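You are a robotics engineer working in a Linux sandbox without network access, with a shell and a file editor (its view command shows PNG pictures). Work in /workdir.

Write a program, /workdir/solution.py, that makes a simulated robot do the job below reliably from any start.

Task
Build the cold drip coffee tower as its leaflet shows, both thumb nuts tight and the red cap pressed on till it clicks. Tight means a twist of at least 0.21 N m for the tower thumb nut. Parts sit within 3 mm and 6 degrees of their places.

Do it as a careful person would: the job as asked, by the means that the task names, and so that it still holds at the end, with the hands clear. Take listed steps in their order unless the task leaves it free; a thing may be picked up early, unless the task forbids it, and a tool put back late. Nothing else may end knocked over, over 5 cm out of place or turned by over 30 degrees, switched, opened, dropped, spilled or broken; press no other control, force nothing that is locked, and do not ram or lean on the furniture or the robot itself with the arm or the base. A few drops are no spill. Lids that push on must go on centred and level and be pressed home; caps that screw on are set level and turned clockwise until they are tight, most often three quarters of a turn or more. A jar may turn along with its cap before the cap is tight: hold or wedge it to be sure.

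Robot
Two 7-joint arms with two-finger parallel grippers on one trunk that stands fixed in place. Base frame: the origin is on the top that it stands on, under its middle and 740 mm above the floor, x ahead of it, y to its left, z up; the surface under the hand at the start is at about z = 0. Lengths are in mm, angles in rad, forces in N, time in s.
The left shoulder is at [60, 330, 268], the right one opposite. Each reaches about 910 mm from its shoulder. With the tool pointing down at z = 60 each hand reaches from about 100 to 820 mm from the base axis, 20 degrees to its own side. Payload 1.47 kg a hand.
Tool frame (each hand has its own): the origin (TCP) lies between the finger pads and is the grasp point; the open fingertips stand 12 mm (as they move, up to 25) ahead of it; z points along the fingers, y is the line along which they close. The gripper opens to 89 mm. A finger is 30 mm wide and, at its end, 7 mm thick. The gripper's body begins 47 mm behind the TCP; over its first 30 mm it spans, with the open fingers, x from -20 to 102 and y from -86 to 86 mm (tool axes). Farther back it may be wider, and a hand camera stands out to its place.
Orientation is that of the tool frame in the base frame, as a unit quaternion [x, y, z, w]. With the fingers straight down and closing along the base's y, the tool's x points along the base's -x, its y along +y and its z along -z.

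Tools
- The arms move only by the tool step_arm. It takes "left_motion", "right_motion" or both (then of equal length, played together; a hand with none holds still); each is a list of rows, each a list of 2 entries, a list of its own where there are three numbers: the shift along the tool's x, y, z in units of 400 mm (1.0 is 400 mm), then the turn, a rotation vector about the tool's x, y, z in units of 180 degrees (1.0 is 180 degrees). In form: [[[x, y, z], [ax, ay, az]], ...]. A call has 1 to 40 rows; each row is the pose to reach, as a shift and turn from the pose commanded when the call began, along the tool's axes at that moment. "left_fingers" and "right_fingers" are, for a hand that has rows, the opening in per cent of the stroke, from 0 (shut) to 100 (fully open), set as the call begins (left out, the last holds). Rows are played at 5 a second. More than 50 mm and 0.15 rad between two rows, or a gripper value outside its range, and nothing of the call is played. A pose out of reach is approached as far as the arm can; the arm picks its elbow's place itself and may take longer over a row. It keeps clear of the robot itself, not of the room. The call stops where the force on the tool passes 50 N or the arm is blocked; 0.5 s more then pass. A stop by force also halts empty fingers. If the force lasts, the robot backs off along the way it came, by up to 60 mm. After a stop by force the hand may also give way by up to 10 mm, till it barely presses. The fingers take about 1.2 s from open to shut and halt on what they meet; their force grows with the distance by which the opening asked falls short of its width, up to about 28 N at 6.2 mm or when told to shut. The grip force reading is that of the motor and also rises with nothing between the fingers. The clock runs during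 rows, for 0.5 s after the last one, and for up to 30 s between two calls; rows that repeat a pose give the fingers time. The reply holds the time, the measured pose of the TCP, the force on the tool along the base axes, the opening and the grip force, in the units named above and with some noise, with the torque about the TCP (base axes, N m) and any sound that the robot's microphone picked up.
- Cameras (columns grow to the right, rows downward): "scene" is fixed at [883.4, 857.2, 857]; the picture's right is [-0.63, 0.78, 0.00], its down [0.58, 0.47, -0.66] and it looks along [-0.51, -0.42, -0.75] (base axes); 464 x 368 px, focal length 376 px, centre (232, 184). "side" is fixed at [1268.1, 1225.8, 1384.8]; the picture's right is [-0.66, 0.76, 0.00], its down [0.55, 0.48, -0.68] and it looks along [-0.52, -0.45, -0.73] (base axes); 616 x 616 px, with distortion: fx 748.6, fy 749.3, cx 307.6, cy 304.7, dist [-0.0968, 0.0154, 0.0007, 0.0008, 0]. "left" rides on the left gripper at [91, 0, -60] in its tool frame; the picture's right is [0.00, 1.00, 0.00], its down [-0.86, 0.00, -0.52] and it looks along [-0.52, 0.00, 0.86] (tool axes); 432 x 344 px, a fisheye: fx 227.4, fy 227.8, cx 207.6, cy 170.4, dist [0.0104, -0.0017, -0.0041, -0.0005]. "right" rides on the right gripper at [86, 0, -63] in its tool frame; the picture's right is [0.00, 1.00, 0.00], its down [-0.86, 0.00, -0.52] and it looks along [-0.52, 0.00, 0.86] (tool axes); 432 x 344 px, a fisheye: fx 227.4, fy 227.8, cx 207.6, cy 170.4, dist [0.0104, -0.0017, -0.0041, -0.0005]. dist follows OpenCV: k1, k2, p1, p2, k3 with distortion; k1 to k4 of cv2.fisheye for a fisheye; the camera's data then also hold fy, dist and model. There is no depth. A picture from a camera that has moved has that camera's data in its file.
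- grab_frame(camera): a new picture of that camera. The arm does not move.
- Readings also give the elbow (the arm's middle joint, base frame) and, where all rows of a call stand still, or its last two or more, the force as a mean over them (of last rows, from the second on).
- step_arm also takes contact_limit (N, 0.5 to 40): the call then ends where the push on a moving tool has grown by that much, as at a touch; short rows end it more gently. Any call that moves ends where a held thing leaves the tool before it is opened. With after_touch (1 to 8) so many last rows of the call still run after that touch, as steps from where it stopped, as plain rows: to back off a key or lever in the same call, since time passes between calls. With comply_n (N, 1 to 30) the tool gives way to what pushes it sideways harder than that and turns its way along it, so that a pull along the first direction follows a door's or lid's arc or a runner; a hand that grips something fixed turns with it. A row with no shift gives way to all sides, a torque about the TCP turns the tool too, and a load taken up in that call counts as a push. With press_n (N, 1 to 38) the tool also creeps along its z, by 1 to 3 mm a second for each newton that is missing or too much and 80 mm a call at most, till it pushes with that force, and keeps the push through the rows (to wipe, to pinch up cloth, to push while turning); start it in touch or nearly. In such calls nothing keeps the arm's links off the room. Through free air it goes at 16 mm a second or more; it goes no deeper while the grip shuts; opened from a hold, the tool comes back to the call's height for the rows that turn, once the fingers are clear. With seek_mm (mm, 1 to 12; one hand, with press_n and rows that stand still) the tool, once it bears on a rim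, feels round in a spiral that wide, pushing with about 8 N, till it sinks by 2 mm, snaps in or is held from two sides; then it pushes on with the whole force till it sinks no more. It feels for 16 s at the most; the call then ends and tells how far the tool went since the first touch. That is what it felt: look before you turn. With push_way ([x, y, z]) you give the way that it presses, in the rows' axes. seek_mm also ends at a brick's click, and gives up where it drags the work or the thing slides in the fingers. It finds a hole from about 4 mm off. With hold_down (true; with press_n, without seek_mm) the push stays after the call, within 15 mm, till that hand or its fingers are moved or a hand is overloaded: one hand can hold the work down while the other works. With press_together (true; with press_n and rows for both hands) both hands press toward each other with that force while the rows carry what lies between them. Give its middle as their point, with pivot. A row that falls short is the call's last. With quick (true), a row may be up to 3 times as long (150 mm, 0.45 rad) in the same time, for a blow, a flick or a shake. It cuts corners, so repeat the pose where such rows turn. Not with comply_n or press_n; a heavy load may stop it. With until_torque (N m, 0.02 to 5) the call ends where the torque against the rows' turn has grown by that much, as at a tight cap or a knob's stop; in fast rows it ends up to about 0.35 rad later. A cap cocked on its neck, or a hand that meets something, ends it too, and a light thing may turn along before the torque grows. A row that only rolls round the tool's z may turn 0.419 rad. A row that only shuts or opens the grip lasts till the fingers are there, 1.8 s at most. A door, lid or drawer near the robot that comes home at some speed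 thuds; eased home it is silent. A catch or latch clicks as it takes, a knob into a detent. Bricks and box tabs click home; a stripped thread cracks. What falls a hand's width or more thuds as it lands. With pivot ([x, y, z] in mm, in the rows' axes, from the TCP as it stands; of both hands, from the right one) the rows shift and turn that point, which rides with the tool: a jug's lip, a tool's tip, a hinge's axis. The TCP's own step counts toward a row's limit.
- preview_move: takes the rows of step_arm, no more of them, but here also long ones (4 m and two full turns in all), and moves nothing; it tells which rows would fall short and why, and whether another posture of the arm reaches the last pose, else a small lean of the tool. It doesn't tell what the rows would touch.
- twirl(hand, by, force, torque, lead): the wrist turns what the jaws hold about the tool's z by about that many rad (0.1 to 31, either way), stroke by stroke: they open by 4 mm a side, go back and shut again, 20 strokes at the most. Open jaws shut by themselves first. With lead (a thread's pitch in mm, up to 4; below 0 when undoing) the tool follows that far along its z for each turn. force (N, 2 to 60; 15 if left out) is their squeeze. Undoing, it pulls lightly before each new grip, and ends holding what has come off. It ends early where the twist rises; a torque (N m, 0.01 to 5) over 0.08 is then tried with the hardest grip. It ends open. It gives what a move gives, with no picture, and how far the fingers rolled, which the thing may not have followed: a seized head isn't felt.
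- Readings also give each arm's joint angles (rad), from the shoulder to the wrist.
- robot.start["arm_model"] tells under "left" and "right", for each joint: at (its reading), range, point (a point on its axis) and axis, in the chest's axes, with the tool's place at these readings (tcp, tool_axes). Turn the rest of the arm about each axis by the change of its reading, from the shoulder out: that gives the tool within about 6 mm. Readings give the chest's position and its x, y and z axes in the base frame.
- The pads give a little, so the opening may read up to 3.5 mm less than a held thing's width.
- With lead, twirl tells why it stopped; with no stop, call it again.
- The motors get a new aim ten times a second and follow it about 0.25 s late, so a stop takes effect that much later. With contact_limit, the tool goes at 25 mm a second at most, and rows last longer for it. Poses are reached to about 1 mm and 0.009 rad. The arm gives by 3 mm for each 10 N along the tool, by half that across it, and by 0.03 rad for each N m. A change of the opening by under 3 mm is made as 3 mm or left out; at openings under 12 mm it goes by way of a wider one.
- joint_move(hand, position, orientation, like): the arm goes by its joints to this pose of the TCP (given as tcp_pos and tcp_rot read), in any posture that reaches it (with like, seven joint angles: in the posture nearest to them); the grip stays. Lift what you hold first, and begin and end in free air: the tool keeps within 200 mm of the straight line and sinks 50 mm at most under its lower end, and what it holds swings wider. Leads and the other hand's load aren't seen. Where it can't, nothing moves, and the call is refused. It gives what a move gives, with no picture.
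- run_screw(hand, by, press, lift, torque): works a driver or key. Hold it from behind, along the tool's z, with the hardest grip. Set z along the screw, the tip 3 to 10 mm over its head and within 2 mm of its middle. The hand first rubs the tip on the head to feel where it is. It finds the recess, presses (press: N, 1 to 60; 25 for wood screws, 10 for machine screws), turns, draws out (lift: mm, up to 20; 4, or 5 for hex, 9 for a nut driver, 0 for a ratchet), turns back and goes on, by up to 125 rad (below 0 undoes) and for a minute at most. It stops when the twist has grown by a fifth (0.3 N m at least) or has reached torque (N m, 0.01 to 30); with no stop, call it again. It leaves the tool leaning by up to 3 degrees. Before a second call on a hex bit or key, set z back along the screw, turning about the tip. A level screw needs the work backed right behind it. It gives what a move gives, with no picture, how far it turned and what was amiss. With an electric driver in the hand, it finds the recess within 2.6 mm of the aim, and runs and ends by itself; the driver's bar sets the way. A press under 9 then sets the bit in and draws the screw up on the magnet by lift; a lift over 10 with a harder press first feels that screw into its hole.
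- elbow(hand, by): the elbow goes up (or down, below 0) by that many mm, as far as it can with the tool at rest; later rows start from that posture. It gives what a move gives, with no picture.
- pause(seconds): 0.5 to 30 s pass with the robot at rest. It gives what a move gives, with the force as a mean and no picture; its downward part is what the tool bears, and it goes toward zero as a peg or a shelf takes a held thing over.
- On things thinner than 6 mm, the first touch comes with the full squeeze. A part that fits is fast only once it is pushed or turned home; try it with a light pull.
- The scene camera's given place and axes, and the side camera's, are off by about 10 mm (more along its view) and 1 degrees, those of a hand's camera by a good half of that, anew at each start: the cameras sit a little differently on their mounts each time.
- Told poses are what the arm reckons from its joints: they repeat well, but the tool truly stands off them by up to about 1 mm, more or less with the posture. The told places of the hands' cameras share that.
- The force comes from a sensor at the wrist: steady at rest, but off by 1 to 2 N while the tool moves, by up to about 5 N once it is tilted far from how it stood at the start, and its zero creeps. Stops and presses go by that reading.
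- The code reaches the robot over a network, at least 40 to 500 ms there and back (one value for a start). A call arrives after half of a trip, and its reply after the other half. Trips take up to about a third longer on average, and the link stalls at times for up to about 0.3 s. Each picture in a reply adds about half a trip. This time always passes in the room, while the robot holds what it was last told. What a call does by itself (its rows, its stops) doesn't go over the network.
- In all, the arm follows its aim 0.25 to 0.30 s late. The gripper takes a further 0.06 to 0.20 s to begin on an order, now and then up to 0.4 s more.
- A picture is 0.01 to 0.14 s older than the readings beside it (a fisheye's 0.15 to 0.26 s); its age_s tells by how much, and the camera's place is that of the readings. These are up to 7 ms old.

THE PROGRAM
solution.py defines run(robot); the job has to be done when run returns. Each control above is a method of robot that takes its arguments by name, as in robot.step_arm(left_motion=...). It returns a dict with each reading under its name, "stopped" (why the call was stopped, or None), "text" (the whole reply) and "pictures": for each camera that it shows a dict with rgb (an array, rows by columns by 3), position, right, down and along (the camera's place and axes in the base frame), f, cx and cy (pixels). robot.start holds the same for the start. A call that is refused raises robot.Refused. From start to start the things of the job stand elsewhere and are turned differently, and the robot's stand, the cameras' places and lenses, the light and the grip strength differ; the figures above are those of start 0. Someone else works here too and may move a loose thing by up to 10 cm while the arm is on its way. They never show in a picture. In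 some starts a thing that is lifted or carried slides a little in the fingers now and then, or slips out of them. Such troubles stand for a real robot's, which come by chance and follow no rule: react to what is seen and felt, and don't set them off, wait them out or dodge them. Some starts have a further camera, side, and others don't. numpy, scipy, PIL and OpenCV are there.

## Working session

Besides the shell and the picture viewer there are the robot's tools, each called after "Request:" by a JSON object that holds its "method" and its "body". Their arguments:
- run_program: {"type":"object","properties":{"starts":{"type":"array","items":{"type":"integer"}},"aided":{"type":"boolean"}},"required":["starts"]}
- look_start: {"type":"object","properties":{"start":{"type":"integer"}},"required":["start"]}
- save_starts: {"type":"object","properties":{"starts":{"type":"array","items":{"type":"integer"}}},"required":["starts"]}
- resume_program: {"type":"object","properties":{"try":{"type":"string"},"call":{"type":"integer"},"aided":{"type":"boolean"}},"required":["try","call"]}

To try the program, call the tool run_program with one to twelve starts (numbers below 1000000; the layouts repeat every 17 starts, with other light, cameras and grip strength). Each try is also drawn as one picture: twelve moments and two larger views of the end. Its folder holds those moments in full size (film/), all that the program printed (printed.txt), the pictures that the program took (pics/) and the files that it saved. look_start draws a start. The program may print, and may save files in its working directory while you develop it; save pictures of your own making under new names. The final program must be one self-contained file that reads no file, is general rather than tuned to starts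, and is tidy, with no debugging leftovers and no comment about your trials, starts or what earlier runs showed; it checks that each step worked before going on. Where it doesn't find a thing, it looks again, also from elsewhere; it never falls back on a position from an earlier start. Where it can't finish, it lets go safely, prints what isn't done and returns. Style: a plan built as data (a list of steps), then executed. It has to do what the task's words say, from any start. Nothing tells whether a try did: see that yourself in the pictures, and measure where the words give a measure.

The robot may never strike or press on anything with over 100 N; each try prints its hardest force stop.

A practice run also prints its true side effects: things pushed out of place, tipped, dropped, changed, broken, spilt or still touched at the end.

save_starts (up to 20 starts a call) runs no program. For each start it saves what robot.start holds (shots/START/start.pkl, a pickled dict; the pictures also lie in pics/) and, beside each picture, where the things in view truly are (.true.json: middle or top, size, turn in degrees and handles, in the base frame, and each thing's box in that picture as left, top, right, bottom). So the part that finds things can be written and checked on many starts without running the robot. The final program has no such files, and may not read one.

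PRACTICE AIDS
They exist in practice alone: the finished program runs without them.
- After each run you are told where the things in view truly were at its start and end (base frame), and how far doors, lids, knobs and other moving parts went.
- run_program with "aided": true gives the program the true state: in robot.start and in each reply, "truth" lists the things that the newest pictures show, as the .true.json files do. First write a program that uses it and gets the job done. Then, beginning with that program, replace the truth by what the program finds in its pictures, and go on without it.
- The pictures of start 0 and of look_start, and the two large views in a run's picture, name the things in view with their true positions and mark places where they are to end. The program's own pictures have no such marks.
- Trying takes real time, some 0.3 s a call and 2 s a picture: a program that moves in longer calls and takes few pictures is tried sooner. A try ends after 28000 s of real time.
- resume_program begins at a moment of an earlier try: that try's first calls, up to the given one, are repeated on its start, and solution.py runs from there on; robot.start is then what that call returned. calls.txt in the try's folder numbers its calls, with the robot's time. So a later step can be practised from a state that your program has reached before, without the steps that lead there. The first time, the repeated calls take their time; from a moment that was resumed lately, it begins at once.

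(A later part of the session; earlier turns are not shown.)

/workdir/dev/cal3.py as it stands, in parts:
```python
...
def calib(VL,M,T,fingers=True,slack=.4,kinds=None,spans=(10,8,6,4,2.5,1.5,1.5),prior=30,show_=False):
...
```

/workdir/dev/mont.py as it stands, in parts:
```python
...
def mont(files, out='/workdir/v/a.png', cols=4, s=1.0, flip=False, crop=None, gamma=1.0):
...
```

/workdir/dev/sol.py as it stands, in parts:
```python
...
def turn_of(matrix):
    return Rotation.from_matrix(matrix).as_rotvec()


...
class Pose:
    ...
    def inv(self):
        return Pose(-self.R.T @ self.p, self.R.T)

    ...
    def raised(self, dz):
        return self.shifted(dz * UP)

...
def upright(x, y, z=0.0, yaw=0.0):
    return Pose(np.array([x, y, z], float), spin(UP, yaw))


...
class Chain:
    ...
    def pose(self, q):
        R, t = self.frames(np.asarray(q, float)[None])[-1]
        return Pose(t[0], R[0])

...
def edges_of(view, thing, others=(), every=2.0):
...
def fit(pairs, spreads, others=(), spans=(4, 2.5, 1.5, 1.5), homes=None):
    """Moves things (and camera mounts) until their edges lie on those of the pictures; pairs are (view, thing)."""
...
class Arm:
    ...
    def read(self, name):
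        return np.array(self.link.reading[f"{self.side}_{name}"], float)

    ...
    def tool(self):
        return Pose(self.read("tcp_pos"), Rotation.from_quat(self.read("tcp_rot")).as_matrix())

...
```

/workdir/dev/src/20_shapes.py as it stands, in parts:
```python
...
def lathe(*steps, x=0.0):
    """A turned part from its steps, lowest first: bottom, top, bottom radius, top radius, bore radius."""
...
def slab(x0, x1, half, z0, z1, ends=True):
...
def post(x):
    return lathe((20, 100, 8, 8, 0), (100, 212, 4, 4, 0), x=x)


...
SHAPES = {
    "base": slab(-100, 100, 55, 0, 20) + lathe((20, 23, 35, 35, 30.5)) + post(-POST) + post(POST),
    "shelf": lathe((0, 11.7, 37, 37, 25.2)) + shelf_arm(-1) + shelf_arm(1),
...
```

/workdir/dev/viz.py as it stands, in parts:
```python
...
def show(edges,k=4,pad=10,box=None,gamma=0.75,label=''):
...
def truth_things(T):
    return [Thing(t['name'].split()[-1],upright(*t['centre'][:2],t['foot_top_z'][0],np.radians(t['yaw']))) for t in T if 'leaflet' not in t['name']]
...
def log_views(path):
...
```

View /workdir/v/a.png

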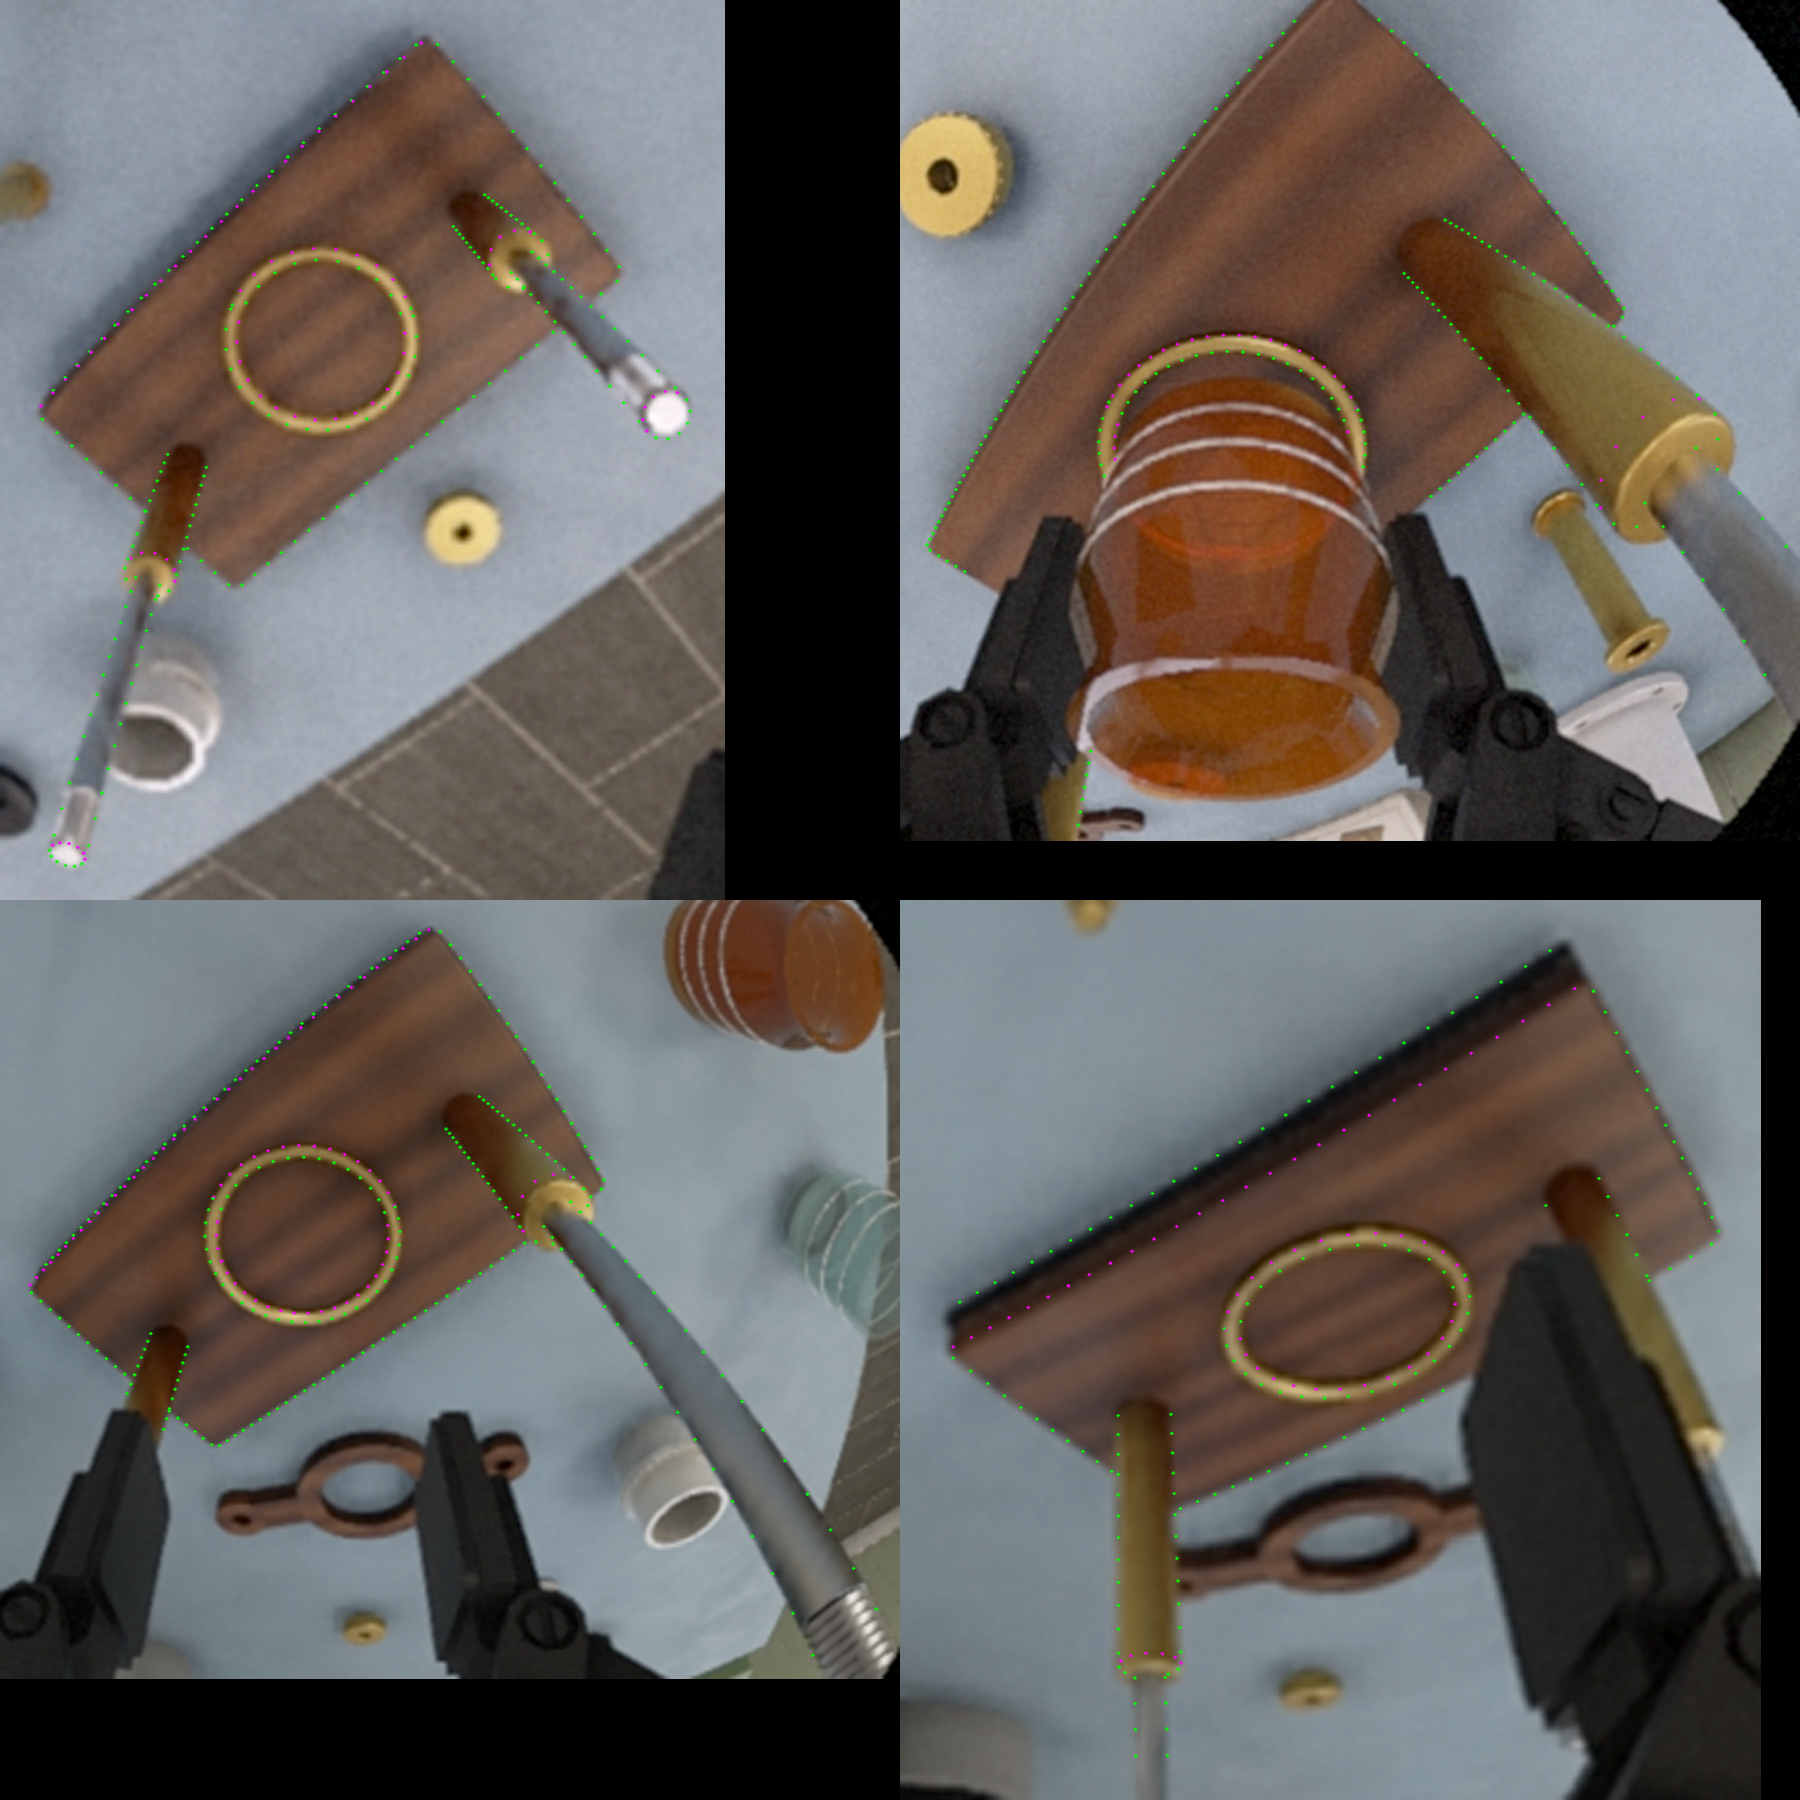

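```bash
cd /workdir/dev; sed -i 's/^p=dict(hx.*/p=dict(hx=100,hy=55.1,z0=0.5,zt=18.5,ro=34.1,ri=30,zr=24.2,rb=7.9,zb=108,rs=3.8,zs=212.5)/' basefit.py; python basefit.py | tail -2
```

```text
{'hx': 100.0, 'hy': 55.1, 'z0': 0.95, 'zt': 18.5, 'ro': 34.1, 'ri': 30.07, 'zr': 24.2, 'rb': 7.83, 'zb': 106.8, 'rs': 3.8, 'zs': 212.8}
{'hx': 100.0, 'hy': 55.22, 'z0': 1.19, 'zt': 18.5, 'ro': 34.1, 'ri': 30.07, 'zr': 24.32, 'rb': 7.83, 'zb': 106.8, 'rs': 3.8, 'zs': 212.8}
```

```bash
cd /workdir/dev; python - <<'E'
s=open('src/20_shapes.py').read()
s=s.replace("lathe((20, 100, 8, 8, 0), (100, 212, 4, 4, 0), x=x)","lathe((19, 107, 7.9, 7.9, 0), (107, 212.5, 3.85, 3.85, 0), x=x)")
s=s.replace("slab(-100, 100, 55, 0, 20) + lathe((20, 23, 35, 35, 30.5))","slab(-100, 100, 55.1, 0.5, 18.6) + lathe((19, 24.2, 34.1, 34.1, 30.05))")
open('src/20_shapes.py','w').write(s)
E
cat > t1.py <<'E'
from cal3 import *
V,M,log=log_views('/workdir/runs/007_start13/log.pkl'); V=[v for v in V if v.hand=='left']; T=truth_things(log[0][2]['truth'])
T=calib(V[:5],M['left'],T,True,show_=True)
print([v.k for v in V])
base=T[0]; sh=T[2]; car=T[1]; car.pose=base.pose.raised(20)
for v in V: v.pose=v.tool
def f(v,t,sp):
    E=fit([(v,t)],{t:np.array(sp)},T); return t.pose
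for v in V[9:11]:
    for sz in (0.01,0.4,3):
        sh.pose=upright(194,49,0,np.radians(-116)); p=f(v,sh,[30,30,sz,0,0,.3]); h=v.tool.inv()@p; print(v.k,sz,'hold',h.p,'z',p.p[2],np.degrees(p.yaw))
b0=base.pose
for v in V[11:13]:
    for sp in ([3,3,.4,0,0,.03],[3,3,1,.003,.003,.03]):
        sh.pose=v.tool@h; p=f(v,sh,[2,2,2,.01,.01,.03]); base.pose=b0; b=f(v,base,sp); print(v.k,'hold',(v.tool.inv()@p).p,np.degrees(turn_of(h.R.T@v.tool.R.T@p.R)),'base',b.p,np.degrees(turn_of(b.R)),'rel',(b.inv()@p).p,np.degrees(turn_of(b.R.T@p.R)))
mont([show([edges_of(v,base,T,every=4),edges_of(v,sh,T,every=4)],box=1100)],cols=1)
E
python t1.py
```

```text
mount [ 81.76   2.79 -57.43] [0.67 0.49 0.49] sd [0.16 0.1  0.1 ] [0.04 0.05 0.06] finger res [-0.11  0.04 -0.03 -0.32  0.01 -0.08  0.11 -0.06]
[('base', array([ 0.63,  0.29, -0.22])), ('carafe', array([ 0.35, -0.37,  0.18])), ('shelf', array([-0.18, -0.7 ,  0.01])), ('cup', array([ 1.22, -1.13,  0.36])), ('sieve', array([ 0.36, -0.39,  0.08])), ('spreader', array([ 1.12, -0.35,  0.01])), ('sleeve', array([ 0.36, -0.01,  0.01])), ('sleeve', array([-0.11,  1.35,  0.01])), ('shelf', array([-0.22,  0.34, -0.01])), ('jar', array([-1.05,  0.08,  0.08])), ('valve', array([ 0.09,  0.86, -0.01])), ('lid', array([ 0.16, -0.18, -0.06])), ('nut', array([0.24, 0.54, 0.  ])), ('nut', array([ 0.47,  0.81, -0.01])), ('cap', array([0., 0., 0.]))]
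[9, 12, 15, 18, 23, 26, 34, 37, 40, 48, 51, 58, 61, 63, 67, 71, 74]
48 0.01 hold [-1.79 -1.96 44.29] z 0.0010515442234227427 -115.99330831955307
48 0.4 hold [-1.58 -1.98 43.97] z 0.3163619193725852 -115.98319395722517
48 3 hold [-1.55 -1.98 43.93] z 0.3604829242171249 -115.97850792999952
51 0.01 hold [ 2.29  0.1  19.9 ] z 0.0008628721873686409 -115.89490568663224
51 0.4 hold [ 2.75 -0.09 19.23] z 0.668199517593929 -115.85864961449487
51 3 hold [ 2.8  -0.14 19.14] z 0.7511294163536756 -115.85883424067404
58 hold [ 2.8   0.04 19.25] [-0.23  0.28 -0.15] base [407.05 296.79  -0.2 ] [  0.    -0.   -90.18] rel [ -0.16   1.39 225.03] [-0.16  0.58 -0.55]
58 hold [ 2.8   0.04 19.25] [-0.23  0.28 -0.15] base [407.05 296.85  -0.15] [  0.04   0.02 -90.19] rel [ -0.25   1.42 224.99] [-0.17  0.54 -0.53]
61 hold [ 2.78  0.03 19.19] [-0.57  0.59 -0.16] base [407.55 296.93  -0.24] [  0.   -0.  -90.1] rel [  0.84   2.08 212.86] [-0.54  0.27 -0.13]
61 hold [ 2.78  0.03 19.19] [-0.57  0.59 -0.16] base [407.56 297.02  -0.3 ] [  0.05   0.03 -90.11] rel [  0.74   2.15 212.92] [-0.56  0.22 -0.12]
```

View /workdir/v/a.png

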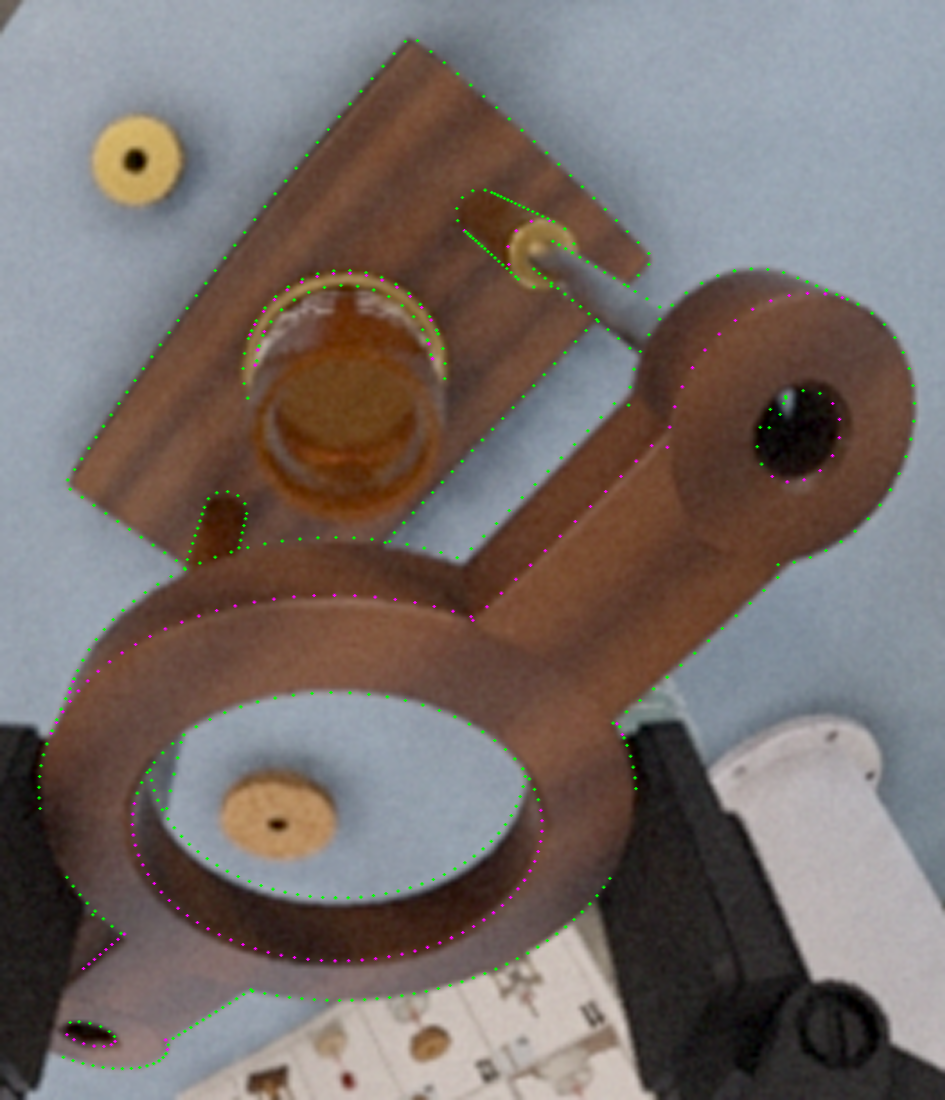

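```bash
cd /workdir; ls; ls dev dev/src runs; wc -l dev/src/*.py dev/*.py
```

```text
dev
pics
runs
shots
solution.py
start0
v
dev:
S.py
basefit.py
cal14.py
cal2.py
cal3.py
cam0.py
carve.py
carve2.py
col0.py
fing.py
fing2.py
lib0.py
m14.pkl
m14b.pkl
m14c.pkl
mk.py
mont.py
ov.py
probe_build.py
probe_jm.py
rec.py
shp.py
shpfit.py
sol.py
src
t1.py
truth.py
viz.py

dev/src:
00_head.py
10_kin.py
20_shapes.py
30_see.py
40_space.py
50_arm.py
55_bench.py

runs:
002_start13
003_start11
004_start11
005_start14
006_start13
007_start13
    98 dev/src/00_head.py
   153 dev/src/10_kin.py
   157 dev/src/20_shapes.py
   169 dev/src/30_see.py
   124 dev/src/40_space.py
    91 dev/src/50_arm.py
    77 dev/src/55_bench.py
    12 dev/S.py
    28 dev/basefit.py
    14 dev/cal14.py
    35 dev/cal2.py
    32 dev/cal3.py
    34 dev/cam0.py
    38 dev/carve.py
    31 dev/carve2.py
    31 dev/col0.py
    21 dev/fing.py
    19 dev/fing2.py
    45 dev/lib0.py
     6 dev/mk.py
    15 dev/mont.py
    22 dev/ov.py
   100 dev/probe_build.py
    26 dev/probe_jm.py
    11 dev/rec.py
    23 dev/shp.py
    51 dev/shpfit.py
   869 dev/sol.py
    16 dev/t1.py
    23 dev/truth.py
    24 dev/viz.py
  2395 total
```

```bash
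cd /workdir/dev; cat src/00_head.py src/10_kin.py src/20_shapes.py
```

```text
"""Builds the cold drip coffee tower of the leaflet with a two-armed robot.

Lengths are in mm, angles in rad, forces in N; places are in the base frame unless said otherwise.
"""
import heapq
from dataclasses import dataclass, field, replace

import cv2
import numpy as np
from scipy.spatial.transform import Rotation

HANDS = ("left", "right")
UP = np.array([0.0, 0.0, 1.0])


class Trouble(Exception):
    """A step did not go as planned."""


# ---------------------------------------------------------------- geometry

def unit(v):
    return v / np.maximum(np.linalg.norm(v, axis=-1, keepdims=True), 1e-12)


def wrap(angle, period=2 * np.pi):
    return (angle + period / 2) % period - period / 2


def heading(angle):
    return np.array([np.cos(angle), np.sin(angle), 0.0])


def turn(vector):
    return Rotation.from_rotvec(vector).as_matrix()


def turn_of(matrix):
    return Rotation.from_matrix(matrix).as_rotvec()


def spin(axis, angles):
    """Rotation matrices about one axis for an array of angles."""
    k = np.cross(np.eye(3), axis)
    angles = np.asarray(angles, float)[..., None, None]
    return np.eye(3) + np.sin(angles) * k + (1 - np.cos(angles)) * (k @ k)


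def angle_about(axis, a, b):
    """The angle that turns a into b about axis."""
    along = (a * axis).sum(-1) * (b * axis).sum(-1)
    return np.arctan2((np.cross(a, b) * axis).sum(-1), (a * b).sum(-1) - along)


@dataclass(frozen=True)
class Pose:
    p: np.ndarray
    R: np.ndarray = field(default_factory=lambda: np.eye(3))

    def __matmul__(self, other):
        return Pose(self.p + self.R @ other.p, self.R @ other.R)

    def __call__(self, points):
        return np.asarray(points) @ self.R.T + self.p

    def inv(self):
        return Pose(-self.R.T @ self.p, self.R.T)

    def shifted(self, by):
        return Pose(self.p + by, self.R)

    def raised(self, dz):
        return self.shifted(dz * UP)

    def toward(self, other, share):
        return Pose(self.p + share * (other.p - self.p), self.R @ turn(share * turn_of(self.R.T @ other.R)))

    @property
    def yaw(self):
        return np.arctan2(self.R[1, 0], self.R[0, 0])

    @property
    def tilt(self):
        return np.arccos(np.clip(self.R[2, 2], -1, 1))


ORIGIN = Pose(np.zeros(3))


def upright(x, y, z=0.0, yaw=0.0):
    return Pose(np.array([x, y, z], float), spin(UP, yaw))


def fingers_down(yaw, pitch=0.0):
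    """Tool axes with the camera's side toward yaw, pitched about the closing line."""
    return spin(UP, yaw) @ np.diag([1.0, -1.0, -1.0]) @ spin(np.array([0.0, 1.0, 0.0]), pitch)


# ---------------------------------------------------------------- the robot's shape

WIDEST = 88.8
SWIVELS = np.array([0, .1, -.1, .22, -.22, .36, -.36, .52, -.52, .72, -.72, .95, -.95, 1.2, -1.2, 1.5, -1.5])

# Balls (x, y, z, radius) that cover the left arm's links, from the shoulder, with all joints at zero.
LINK_BALLS = {
    0: [(0, 0, -55, 50), (0, 8, 0, 54)],
    1: [(0, -72, 0, 54), (0, -82, 55, 48), (0, -72, 112, 52), (0, -12, 125, 56), (0, 0, 190, 48)],
    2: [(8, -5, 235, 50), (30, -15, 270, 52), (52, -22, 293, 52)],
    3: [(52, 55, 293, 50), (17, 60, 330, 48), (-15, 45, 375, 50), (-25, 5, 411, 48), (-25, 0, 456, 42)],
    4: [(-25, 5, 501, 44), (-25, 38, 541, 44), (-25, 60, 586, 38), (-25, 55, 635, 42)],
    5: [(-25, -5, 635, 46), (-62, 0, 640, 46), (-101, 0, 650, 48), (-101, 0, 701, 42)],
}


def fingertip(opening):
    """How far the fingertips stand ahead of the TCP at this opening."""
    return np.sqrt(55.0 ** 2 - (opening / 2 - 8.94) ** 2) - 30.04


def finger_balls(opening):
    tip, half = fingertip(opening), opening / 2
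    knuckle = np.array([np.interp(opening, [0, 25, 62, 89], v) for v in ([47, 59, 74, 83], [-42, -45, -56, -68])])
    root = np.array([half + 13, tip - 45])
    balls = [(x, half + 3.5, tip - dz, 3.5) for x in (-12.5, -4, 4, 12.5) for dz in (3.5, 9)]
    balls += [(x, half + 6.5, tip - dz, 6.5) for x in (-9.5, 0, 9.5) for dz in (17, 28, 39)]
    balls += [(0, *(root + share * (knuckle - root)), 10) for share in (0.2, 0.6, 1)]
    return np.array([(x, side * y, z, r) for x, y, z, r in balls for side in (-1, 1)])


PALM_BALLS = np.array(
    [(x, side * y, z, r) for side in (-1, 1) for x, y, z, r in
     [(-13, 44, -55, 8), (21, 44, -55, 8), (4, 28, -71, 25), (2, 22, -100, 32), (0, 12, -130, 39), (0, 12, -160, 40)]]
    + [(4, 0, -71, 25), (-45, 0, -92, 22), (-45, 0, -111, 22),
       (45, 0, -118, 9), (58, 0, -110, 9), (71, 0, -101, 9), (92, 0, -80, 27)], float)


def hand_balls(opening):
    return np.vstack([finger_balls(opening), PALM_BALLS])


class Chain:
    """Kinematics of one arm, with the three shoulder axes meeting in a point."""

    def __init__(self, model, chest):
        points, axes = np.array(model["point"]), unit(np.array(model["axis"]))
        tool = Pose(np.array(model["tcp"]), Rotation.from_matrix(np.array(model["tool_axes"]).T).as_matrix())
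        for j in range(6, -1, -1):
            back = spin(axes[j], -model["at"][j])
            undo = Pose(points[j] - back @ points[j], back)
            points[j + 1:], axes[j + 1:], tool = undo(points[j + 1:]), axes[j + 1:] @ back.T, undo @ tool
        self.points, self.axes, self.tool = chest(points), axes @ chest.R.T, chest @ tool
        self.low, self.high = np.array(model["range"]).T
        self.shoulder, self.elbow, self.wrist = self.points[[1, 3, 5]]
        mirror = [1, np.sign(self.shoulder[1]), 1, 1]
        self.links = {j: np.array(b) * mirror + [*self.shoulder, 0] for j, b in LINK_BALLS.items()}

    def frames(self, q):
        """Rotation and shift of every link and of the tool, for rows of joint angles."""
        R, t, out = np.eye(3)[None], np.zeros((1, 3)), []
        for j in range(7):
            step = spin(self.axes[j], q[:, j])
            t = t + (R @ (self.points[j] - step @ self.points[j])[..., None])[..., 0]
            R = R @ step
            out.append((R, t))
        return out + [(R @ self.tool.R, t + R @ self.tool.p)]

    def pose(self, q):
        R, t = self.frames(np.asarray(q, float)[None])[-1]
        return Pose(t[0], R[0])

    def balls(self, q, hand):
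        """Balls of the links and balls of the hand (given in tool axes), for rows of joint angles."""
        frames = self.frames(q)

        def carried(balls, R, t):
            centres = balls[:, :3] @ R.transpose(0, 2, 1) + t[:, None]
            return np.concatenate([centres, np.broadcast_to(balls[:, 3:], (*centres.shape[:2], 1))], 2)

        return np.concatenate([carried(b, *frames[j]) for j, b in self.links.items()], 1), carried(hand, *frames[-1])

    def solve(self, pose, swivels=SWIVELS):
        """Elbow-up postures for a tool pose and, for each, how far its wrist is swung out of the arm's plane."""
        a, rest = self.axes, self.tool.inv()
        whole = pose @ rest
        roll = whole.R @ a[6]
        inward = (self.shoulder - pose.p) * [1, 1, 0]
        inward -= UP * (inward @ roll) / roll[2] if abs(roll[2]) > 0.2 else 0
        q7 = wrap(angle_about(roll, inward, whole.R @ (self.wrist - self.points[6])) + swivels)
        undo = spin(a[6], -q7)
        R6 = whole.R @ undo
        reach = whole(self.points[6] + undo @ (self.wrist - self.points[6])) - self.shoulder
        span = np.linalg.norm(reach, axis=1)

        upper, fore = self.shoulder - self.elbow, self.wrist - self.elbow
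        lu, lf = np.linalg.norm(upper), np.linalg.norm(fore)
        cosine = (lu ** 2 + lf ** 2 - span ** 2) / (2 * lu * lf)
        q4 = (angle_about(a[3], fore, upper) - np.arccos(np.clip(cosine, -1, 1))) % (2 * np.pi)
        R4 = spin(a[3], q4)
        reach0, axis0 = unit(R4 @ fore - upper), R4 @ a[4]

        e1, hinge = unit(reach), R6 @ a[5]
        along, lean = (reach0 * axis0).sum(1), (hinge * e1).sum(1)
        e2 = unit(hinge - lean[:, None] * e1)
        across = -along * lean / np.sqrt(np.maximum(1 - lean ** 2, 1e-9))
        left_over = 1 - along ** 2 - across ** 2
        e3 = np.cross(e1, e2)
        e3 *= -np.sign(along * e3[:, 2])[:, None]
        axis = along[:, None] * e1 + across[:, None] * e2 + np.sqrt(np.maximum(left_over, 0))[:, None] * e3

        def triad(u, v):
            n = unit(np.cross(u, v))
            return np.stack([u, n, np.cross(u, n)], 2)

        R3 = triad(e1, axis) @ triad(reach0, axis0).transpose(0, 2, 1)
        R56 = (R3 @ R4).transpose(0, 2, 1) @ R6
        q5 = angle_about(a[4], a[5], R56 @ a[5])
        q6 = angle_about(a[5], a[6], (spin(a[4], -q5) @ R56) @ a[6])
        q6 = wrap(q6 - (self.low[5] + self.high[5]) / 2) + (self.low[5] + self.high[5]) / 2
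        postures, limb = [], R3 @ a[2]
        for side in (1, -1):
            q2 = side * np.arccos(np.clip(limb @ a[2], -1, 1))
            R2 = spin(a[1], q2)
            q1 = angle_about(a[0], R2 @ a[2], limb)
            q3 = angle_about(a[2], a[1], (spin(a[0], q1) @ R2).transpose(0, 2, 1) @ R3 @ a[1])
            postures.append(np.stack([q1, q2, q3, q4, q5, q6, q7], 1))
        q = np.vstack(postures)
        fine = np.tile((np.abs(cosine) < 1) & (left_over > 0), 2) & (self.slack(q) > 0)
        return q[fine], np.tile(swivels, 2)[fine]

    def slack(self, q):
        """The least distance of a joint from the ends of its range."""
        return np.minimum(q - self.low, self.high - q).min(-1)

    def follow(self, q, poses):
        """The postures that small least joint motions give along a run of tool poses."""
        q, out = np.array(q, float), []
        for pose in poses:
            for _ in range(3):
                frames = self.frames(q[None])
                R, t = frames[-1][0][0], frames[-1][1][0]
                axes = np.array([frames[j][0][0] @ self.axes[j] for j in range(7)])
                points = np.array([frames[j][0][0] @ self.points[j] + frames[j][1][0] for j in range(7)])
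                jacobian = np.vstack([np.cross(axes, t - points).T / 300, axes.T])
                miss = np.r_[(pose.p - t) / 300, turn_of(pose.R @ R.T)]
                q = q + jacobian.T @ np.linalg.solve(jacobian @ jacobian.T + 1e-4 * np.eye(6), miss)
            if np.linalg.norm(miss) > 0.003:
                return None
            out.append(q)
        return np.array(out)


# ---------------------------------------------------------------- the parts' shapes

POST = 70.0
CREASE, OUTLINE, BAND = 0, 1, 2


@dataclass
class Shape:
    """Solids that hide things and the edges that show in a picture, in a part's own axes."""
    tubes: list = field(default_factory=list)     # x, bottom, top, bore radius, outer radius
    boxes: list = field(default_factory=list)     # low corner, high corner
    rims: list = field(default_factory=list)      # x, height, radius, +1 outer or -1 inner, +1 top or -1 bottom
    flanks: list = field(default_factory=list)    # x, bottom, top, bottom radius, top radius
    lines: list = field(default_factory=list)     # from, to, outward normal, +1 top or -1 bottom
    bands: list = field(default_factory=list)     # height, radius of a thin white ring

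    def __add__(self, other):
        return Shape(*(a + b for a, b in zip(vars(self).values(), vars(other).values())))


def lathe(*steps, x=0.0):
    """A turned part from its steps, lowest first: bottom, top, bottom radius, top radius, bore radius."""
    shape = Shape()
    for k, (z0, z1, r0, r1, bore) in enumerate(steps):
        below, above = steps[k - 1] if k else None, steps[k + 1] if k + 1 < len(steps) else None
        cuts = np.linspace(0, 1, 2 if r0 == r1 else 5)
        for a, b in zip(cuts, cuts[1:]):
            shape.tubes.append((x, z0 + a * (z1 - z0), z0 + b * (z1 - z0), bore, min(r0 + s * (r1 - r0) for s in (a, b))))
        shape.flanks.append((x, z0, z1, r0, r1))
        if below is None or below[3] < r0:
            shape.rims.append((x, z0, r0, 1, -1))
        if above is None or above[2] < r1 or (r0 == r1 and above[3] < r1):
            shape.rims.append((x, z1, r1, 1, 1))
        if bore and (above is None or above[4] > bore):
            shape.rims.append((x, z1, bore, -1, 1))
        if bore and below is None:
            shape.rims.append((x, z0, bore, -1, -1))
    return shape


def slab(x0, x1, half, z0, z1, ends=True):
    shape = Shape(boxes=[((x0, -half, z0), (x1, half, z1))])
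    for z, face in ((z0, -1), (z1, 1)):
        shape.lines += [((x0, s * half, z), (x1, s * half, z), (0, s, 0), face) for s in (-1, 1)]
        if ends:
            shape.lines += [((x, -half, z), (x, half, z), (s, 0, 0), face) for x, s in ((x0, -1), (x1, 1))]
    return shape


def post(x):
    return lathe((19, 107, 7.9, 7.9, 0), (107, 212.5, 3.85, 3.85, 0), x=x)


def shelf_arm(side):
    x0, x1 = sorted((side * 34, side * 60))
    return lathe((0, 11.7, 14, 14, 4.7), x=side * POST) + slab(x0, x1, 11, 0, 11.7, ends=False)


SHAPES = {
    "base": slab(-100, 100, 55.1, 0.5, 18.6) + lathe((19, 24.2, 34.1, 34.1, 30.05)) + post(-POST) + post(POST),
    "shelf": lathe((0, 11.7, 37, 37, 25.2)) + shelf_arm(-1) + shelf_arm(1),
    "carafe": lathe((0, 44, 29, 29, 0), (44, 57, 29, 23, 0), (57, 63, 23, 23, 0), (63, 66, 24.5, 24.5, 22))
    + Shape(bands=[(z, 29.1) for z in (13, 25.3, 37.5)]),
    "cup": lathe((0, 6, 24.2, 24.2, 0), (6, 26, 24.2, 24.2, 21), (26, 29.3, 29.2, 29.2, 21), (29.3, 54, 24.2, 24.2, 21)),
    "sieve": lathe((0, 4, 19.7, 19.7, 0), (4, 50, 3.8, 3.8, 0), (50, 64, 5.6, 5.6, 0)),
    "spreader": lathe((0, 5, 19, 19, 8.4), (5, 8.6, 26, 26, 8.4), (8.6, 15, 26, 26, 25.7)),
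    "sleeve": lathe((0, 2.5, 11, 11, 4.7), (2.5, 63.5, 8.1, 8.1, 4.7), (63.5, 66, 11, 11, 4.7)),
    "nut": lathe((0, 5.7, 8, 8, 4.2), (5.7, 15, 15.1, 15.1, 4.2)),
    "jar": lathe((0, 3, 24.3, 24.3, 0), (3, 7, 24.3, 24.3, 15), (7, 18, 24.3, 24.3, 20), (18, 68, 29.2, 29.2, 26.2))
    + Shape(bands=[(z, 29.3) for z in (32, 44, 56)]),
    "valve": lathe((0, 6, 13.8, 13.8, 0), (6, 18, 13.8, 3.9, 0), (18, 80, 3.9, 3.9, 0), (80, 88, 2.1, 2.1, 0)),
    "lid": lathe((0, 7, 24.5, 24.5, 5.2), (7, 16, 29, 29, 5.2)),
    "cap": lathe((0, 15.3, 10.7, 10.7, 0)),
}


# Edges of the wide-open fingers that stand out against the table in their own camera's picture.
FINGER_EDGES = Shape(lines=[
    (np.multiply(a, [1, side, 1]), np.multiply(b, [1, side, 1]), np.zeros(3), -1) for side in (-1, 1) for a, b in
    [((15, 46.6, 10.6), (15, 49.6, 10.6)), ((-11, 44.95, 10.6), (11, 44.95, 10.6)),
     ((-14.55, 44.9, 7), (-14.55, 44.9, -22)), ((8.4, 58.5, -3), (8.4, 58.5, -18))]])


def hand_shape(opening):
    """What of the hand stands in its camera's way, a little enlarged."""
    tip, half = fingertip(opening), opening / 2
    boxes = [((-40, -60, -120), (33, 60, -45))]
    for side in (-1, 1):
        for inner, outer, z0, z1, x in ((-0.5, 9, tip - 12, tip + 1.5, 17), (-0.5, 15, tip - 42, tip - 10, 17.5),
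                                        (1, 30, tip - 60, tip - 34, 17), (10, 56, -75, tip - 44, 12)):
            y0, y1 = sorted((side * (half + inner), side * (half + outer)))
            boxes.append(((-x, y0, z0), (x, y1, z1)))
    return Shape(boxes=boxes)


def blocked(shape, points, eye):
    """Which of the points (in the shape's axes) the shape hides from the eye."""
    ray = unit(eye - points)
    ray = np.where(np.abs(ray) < 1e-6, 1e-6, ray)
    reach = np.linalg.norm(eye - points, axis=1)[:, None]
    hidden = np.zeros(len(points), bool)
    if shape.tubes:
        x, z0, z1, bore, outer = np.array(shape.tubes).T
        ends = [(z - points[:, 2:]) / ray[:, 2:] for z in (z0 + 0.15, z1 - 0.15)]
        t0, t1 = np.maximum(np.minimum(*ends), 0), np.minimum(np.maximum(*ends), reach)
        px, py, dx, dy = points[:, :1] - x, points[:, 1:2], ray[:, :1], ray[:, 1:2]
        nearest = np.clip(-(px * dx + py * dy) / (dx ** 2 + dy ** 2), t0, t1)
        near, a, b = (np.hypot(px + t * dx, py + t * dy) for t in (nearest, t0, t1))
        hidden |= ((t0 < t1) & (near < outer - 0.15) & (np.maximum(a, b) > bore + 0.15 * (bore > 0))).any(1)
    for low, high in shape.boxes:
        ends = [(corner - points) / ray for corner in (np.add(low, 0.15), np.subtract(high, 0.15))]
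        hidden |= np.maximum(np.minimum(*ends).max(1), 0) < np.minimum(np.maximum(*ends).min(1), reach[:, 0])
    return hidden


def edge_points(shape, eye, spacing):
    """Points on a shape's edges: place, direction, edge number and sort (CREASE, OUTLINE or BAND)."""
    found = []

    def add(points, along, sort):
        found.append((points, np.broadcast_to(along, points.shape), np.full(len(points), len(found)),
                      np.broadcast_to(sort, len(points)).astype(int)))

    def circle(radius):
        angles = np.linspace(0, 2 * np.pi, max(12, int(2 * np.pi * radius / spacing)), endpoint=False)
        return np.stack([np.cos(angles), np.sin(angles), 0 * angles], 1)

    def stretch(a, b):
        count = max(1, int(np.linalg.norm(b - a) / spacing))
        return a + (np.arange(count)[:, None] + 0.5) / count * (b - a), unit(b - a)

    for x, z, radius, outer, face in shape.rims:
        radial = circle(radius)
        points = [x, 0, z] + radius * radial
        add(points, np.cross(UP, radial), (outer * (radial * (eye - points)).sum(1) > 0) != (face * (eye[2] - z) > 0))
    for z, radius in shape.bands:
        radial = circle(radius)
        radial = radial[(unit(eye - z * UP - radius * radial) * radial).sum(1) > 0.25]
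        add(z * UP + radius * radial, np.cross(UP, radial), BAND)
    for x, z0, z1, r0, r1 in shape.flanks:
        off = eye - [x, 0, z0]
        cosine = (r0 + (r1 - r0) / (z1 - z0) * off[2]) / max(np.hypot(*off[:2]), 1e-6)
        for side in (-1, 1):
            radial = heading(np.arctan2(off[1], off[0]) + side * np.arccos(np.clip(cosine, -1, 1)))
            points, along = stretch([x, 0, z0] + r0 * radial, [x, 0, z1] + r1 * radial)
            add(points if abs(cosine) < 0.95 else points[:0], along, OUTLINE)
    for a, b, normal, face in shape.lines:
        points, along = stretch(np.array(a, float), np.array(b, float))
        add(points, along, (np.dot(normal, eye - a) > 0) != (face * (eye[2] - a[2]) > 0))
    points, along, number, sort = (np.concatenate(column) for column in zip(*found))
    keep = np.ones(len(points), bool)
    for low, high in shape.boxes:
        keep &= ~((points > np.add(low, [0.3, 0.3, -0.1])) & (points < np.subtract(high, [0.3, 0.3, -0.1]))).all(1) \
            | (points[:, 2] > high[2] + 0.1)
    return points[keep], along[keep], number[keep], sort[keep]
```

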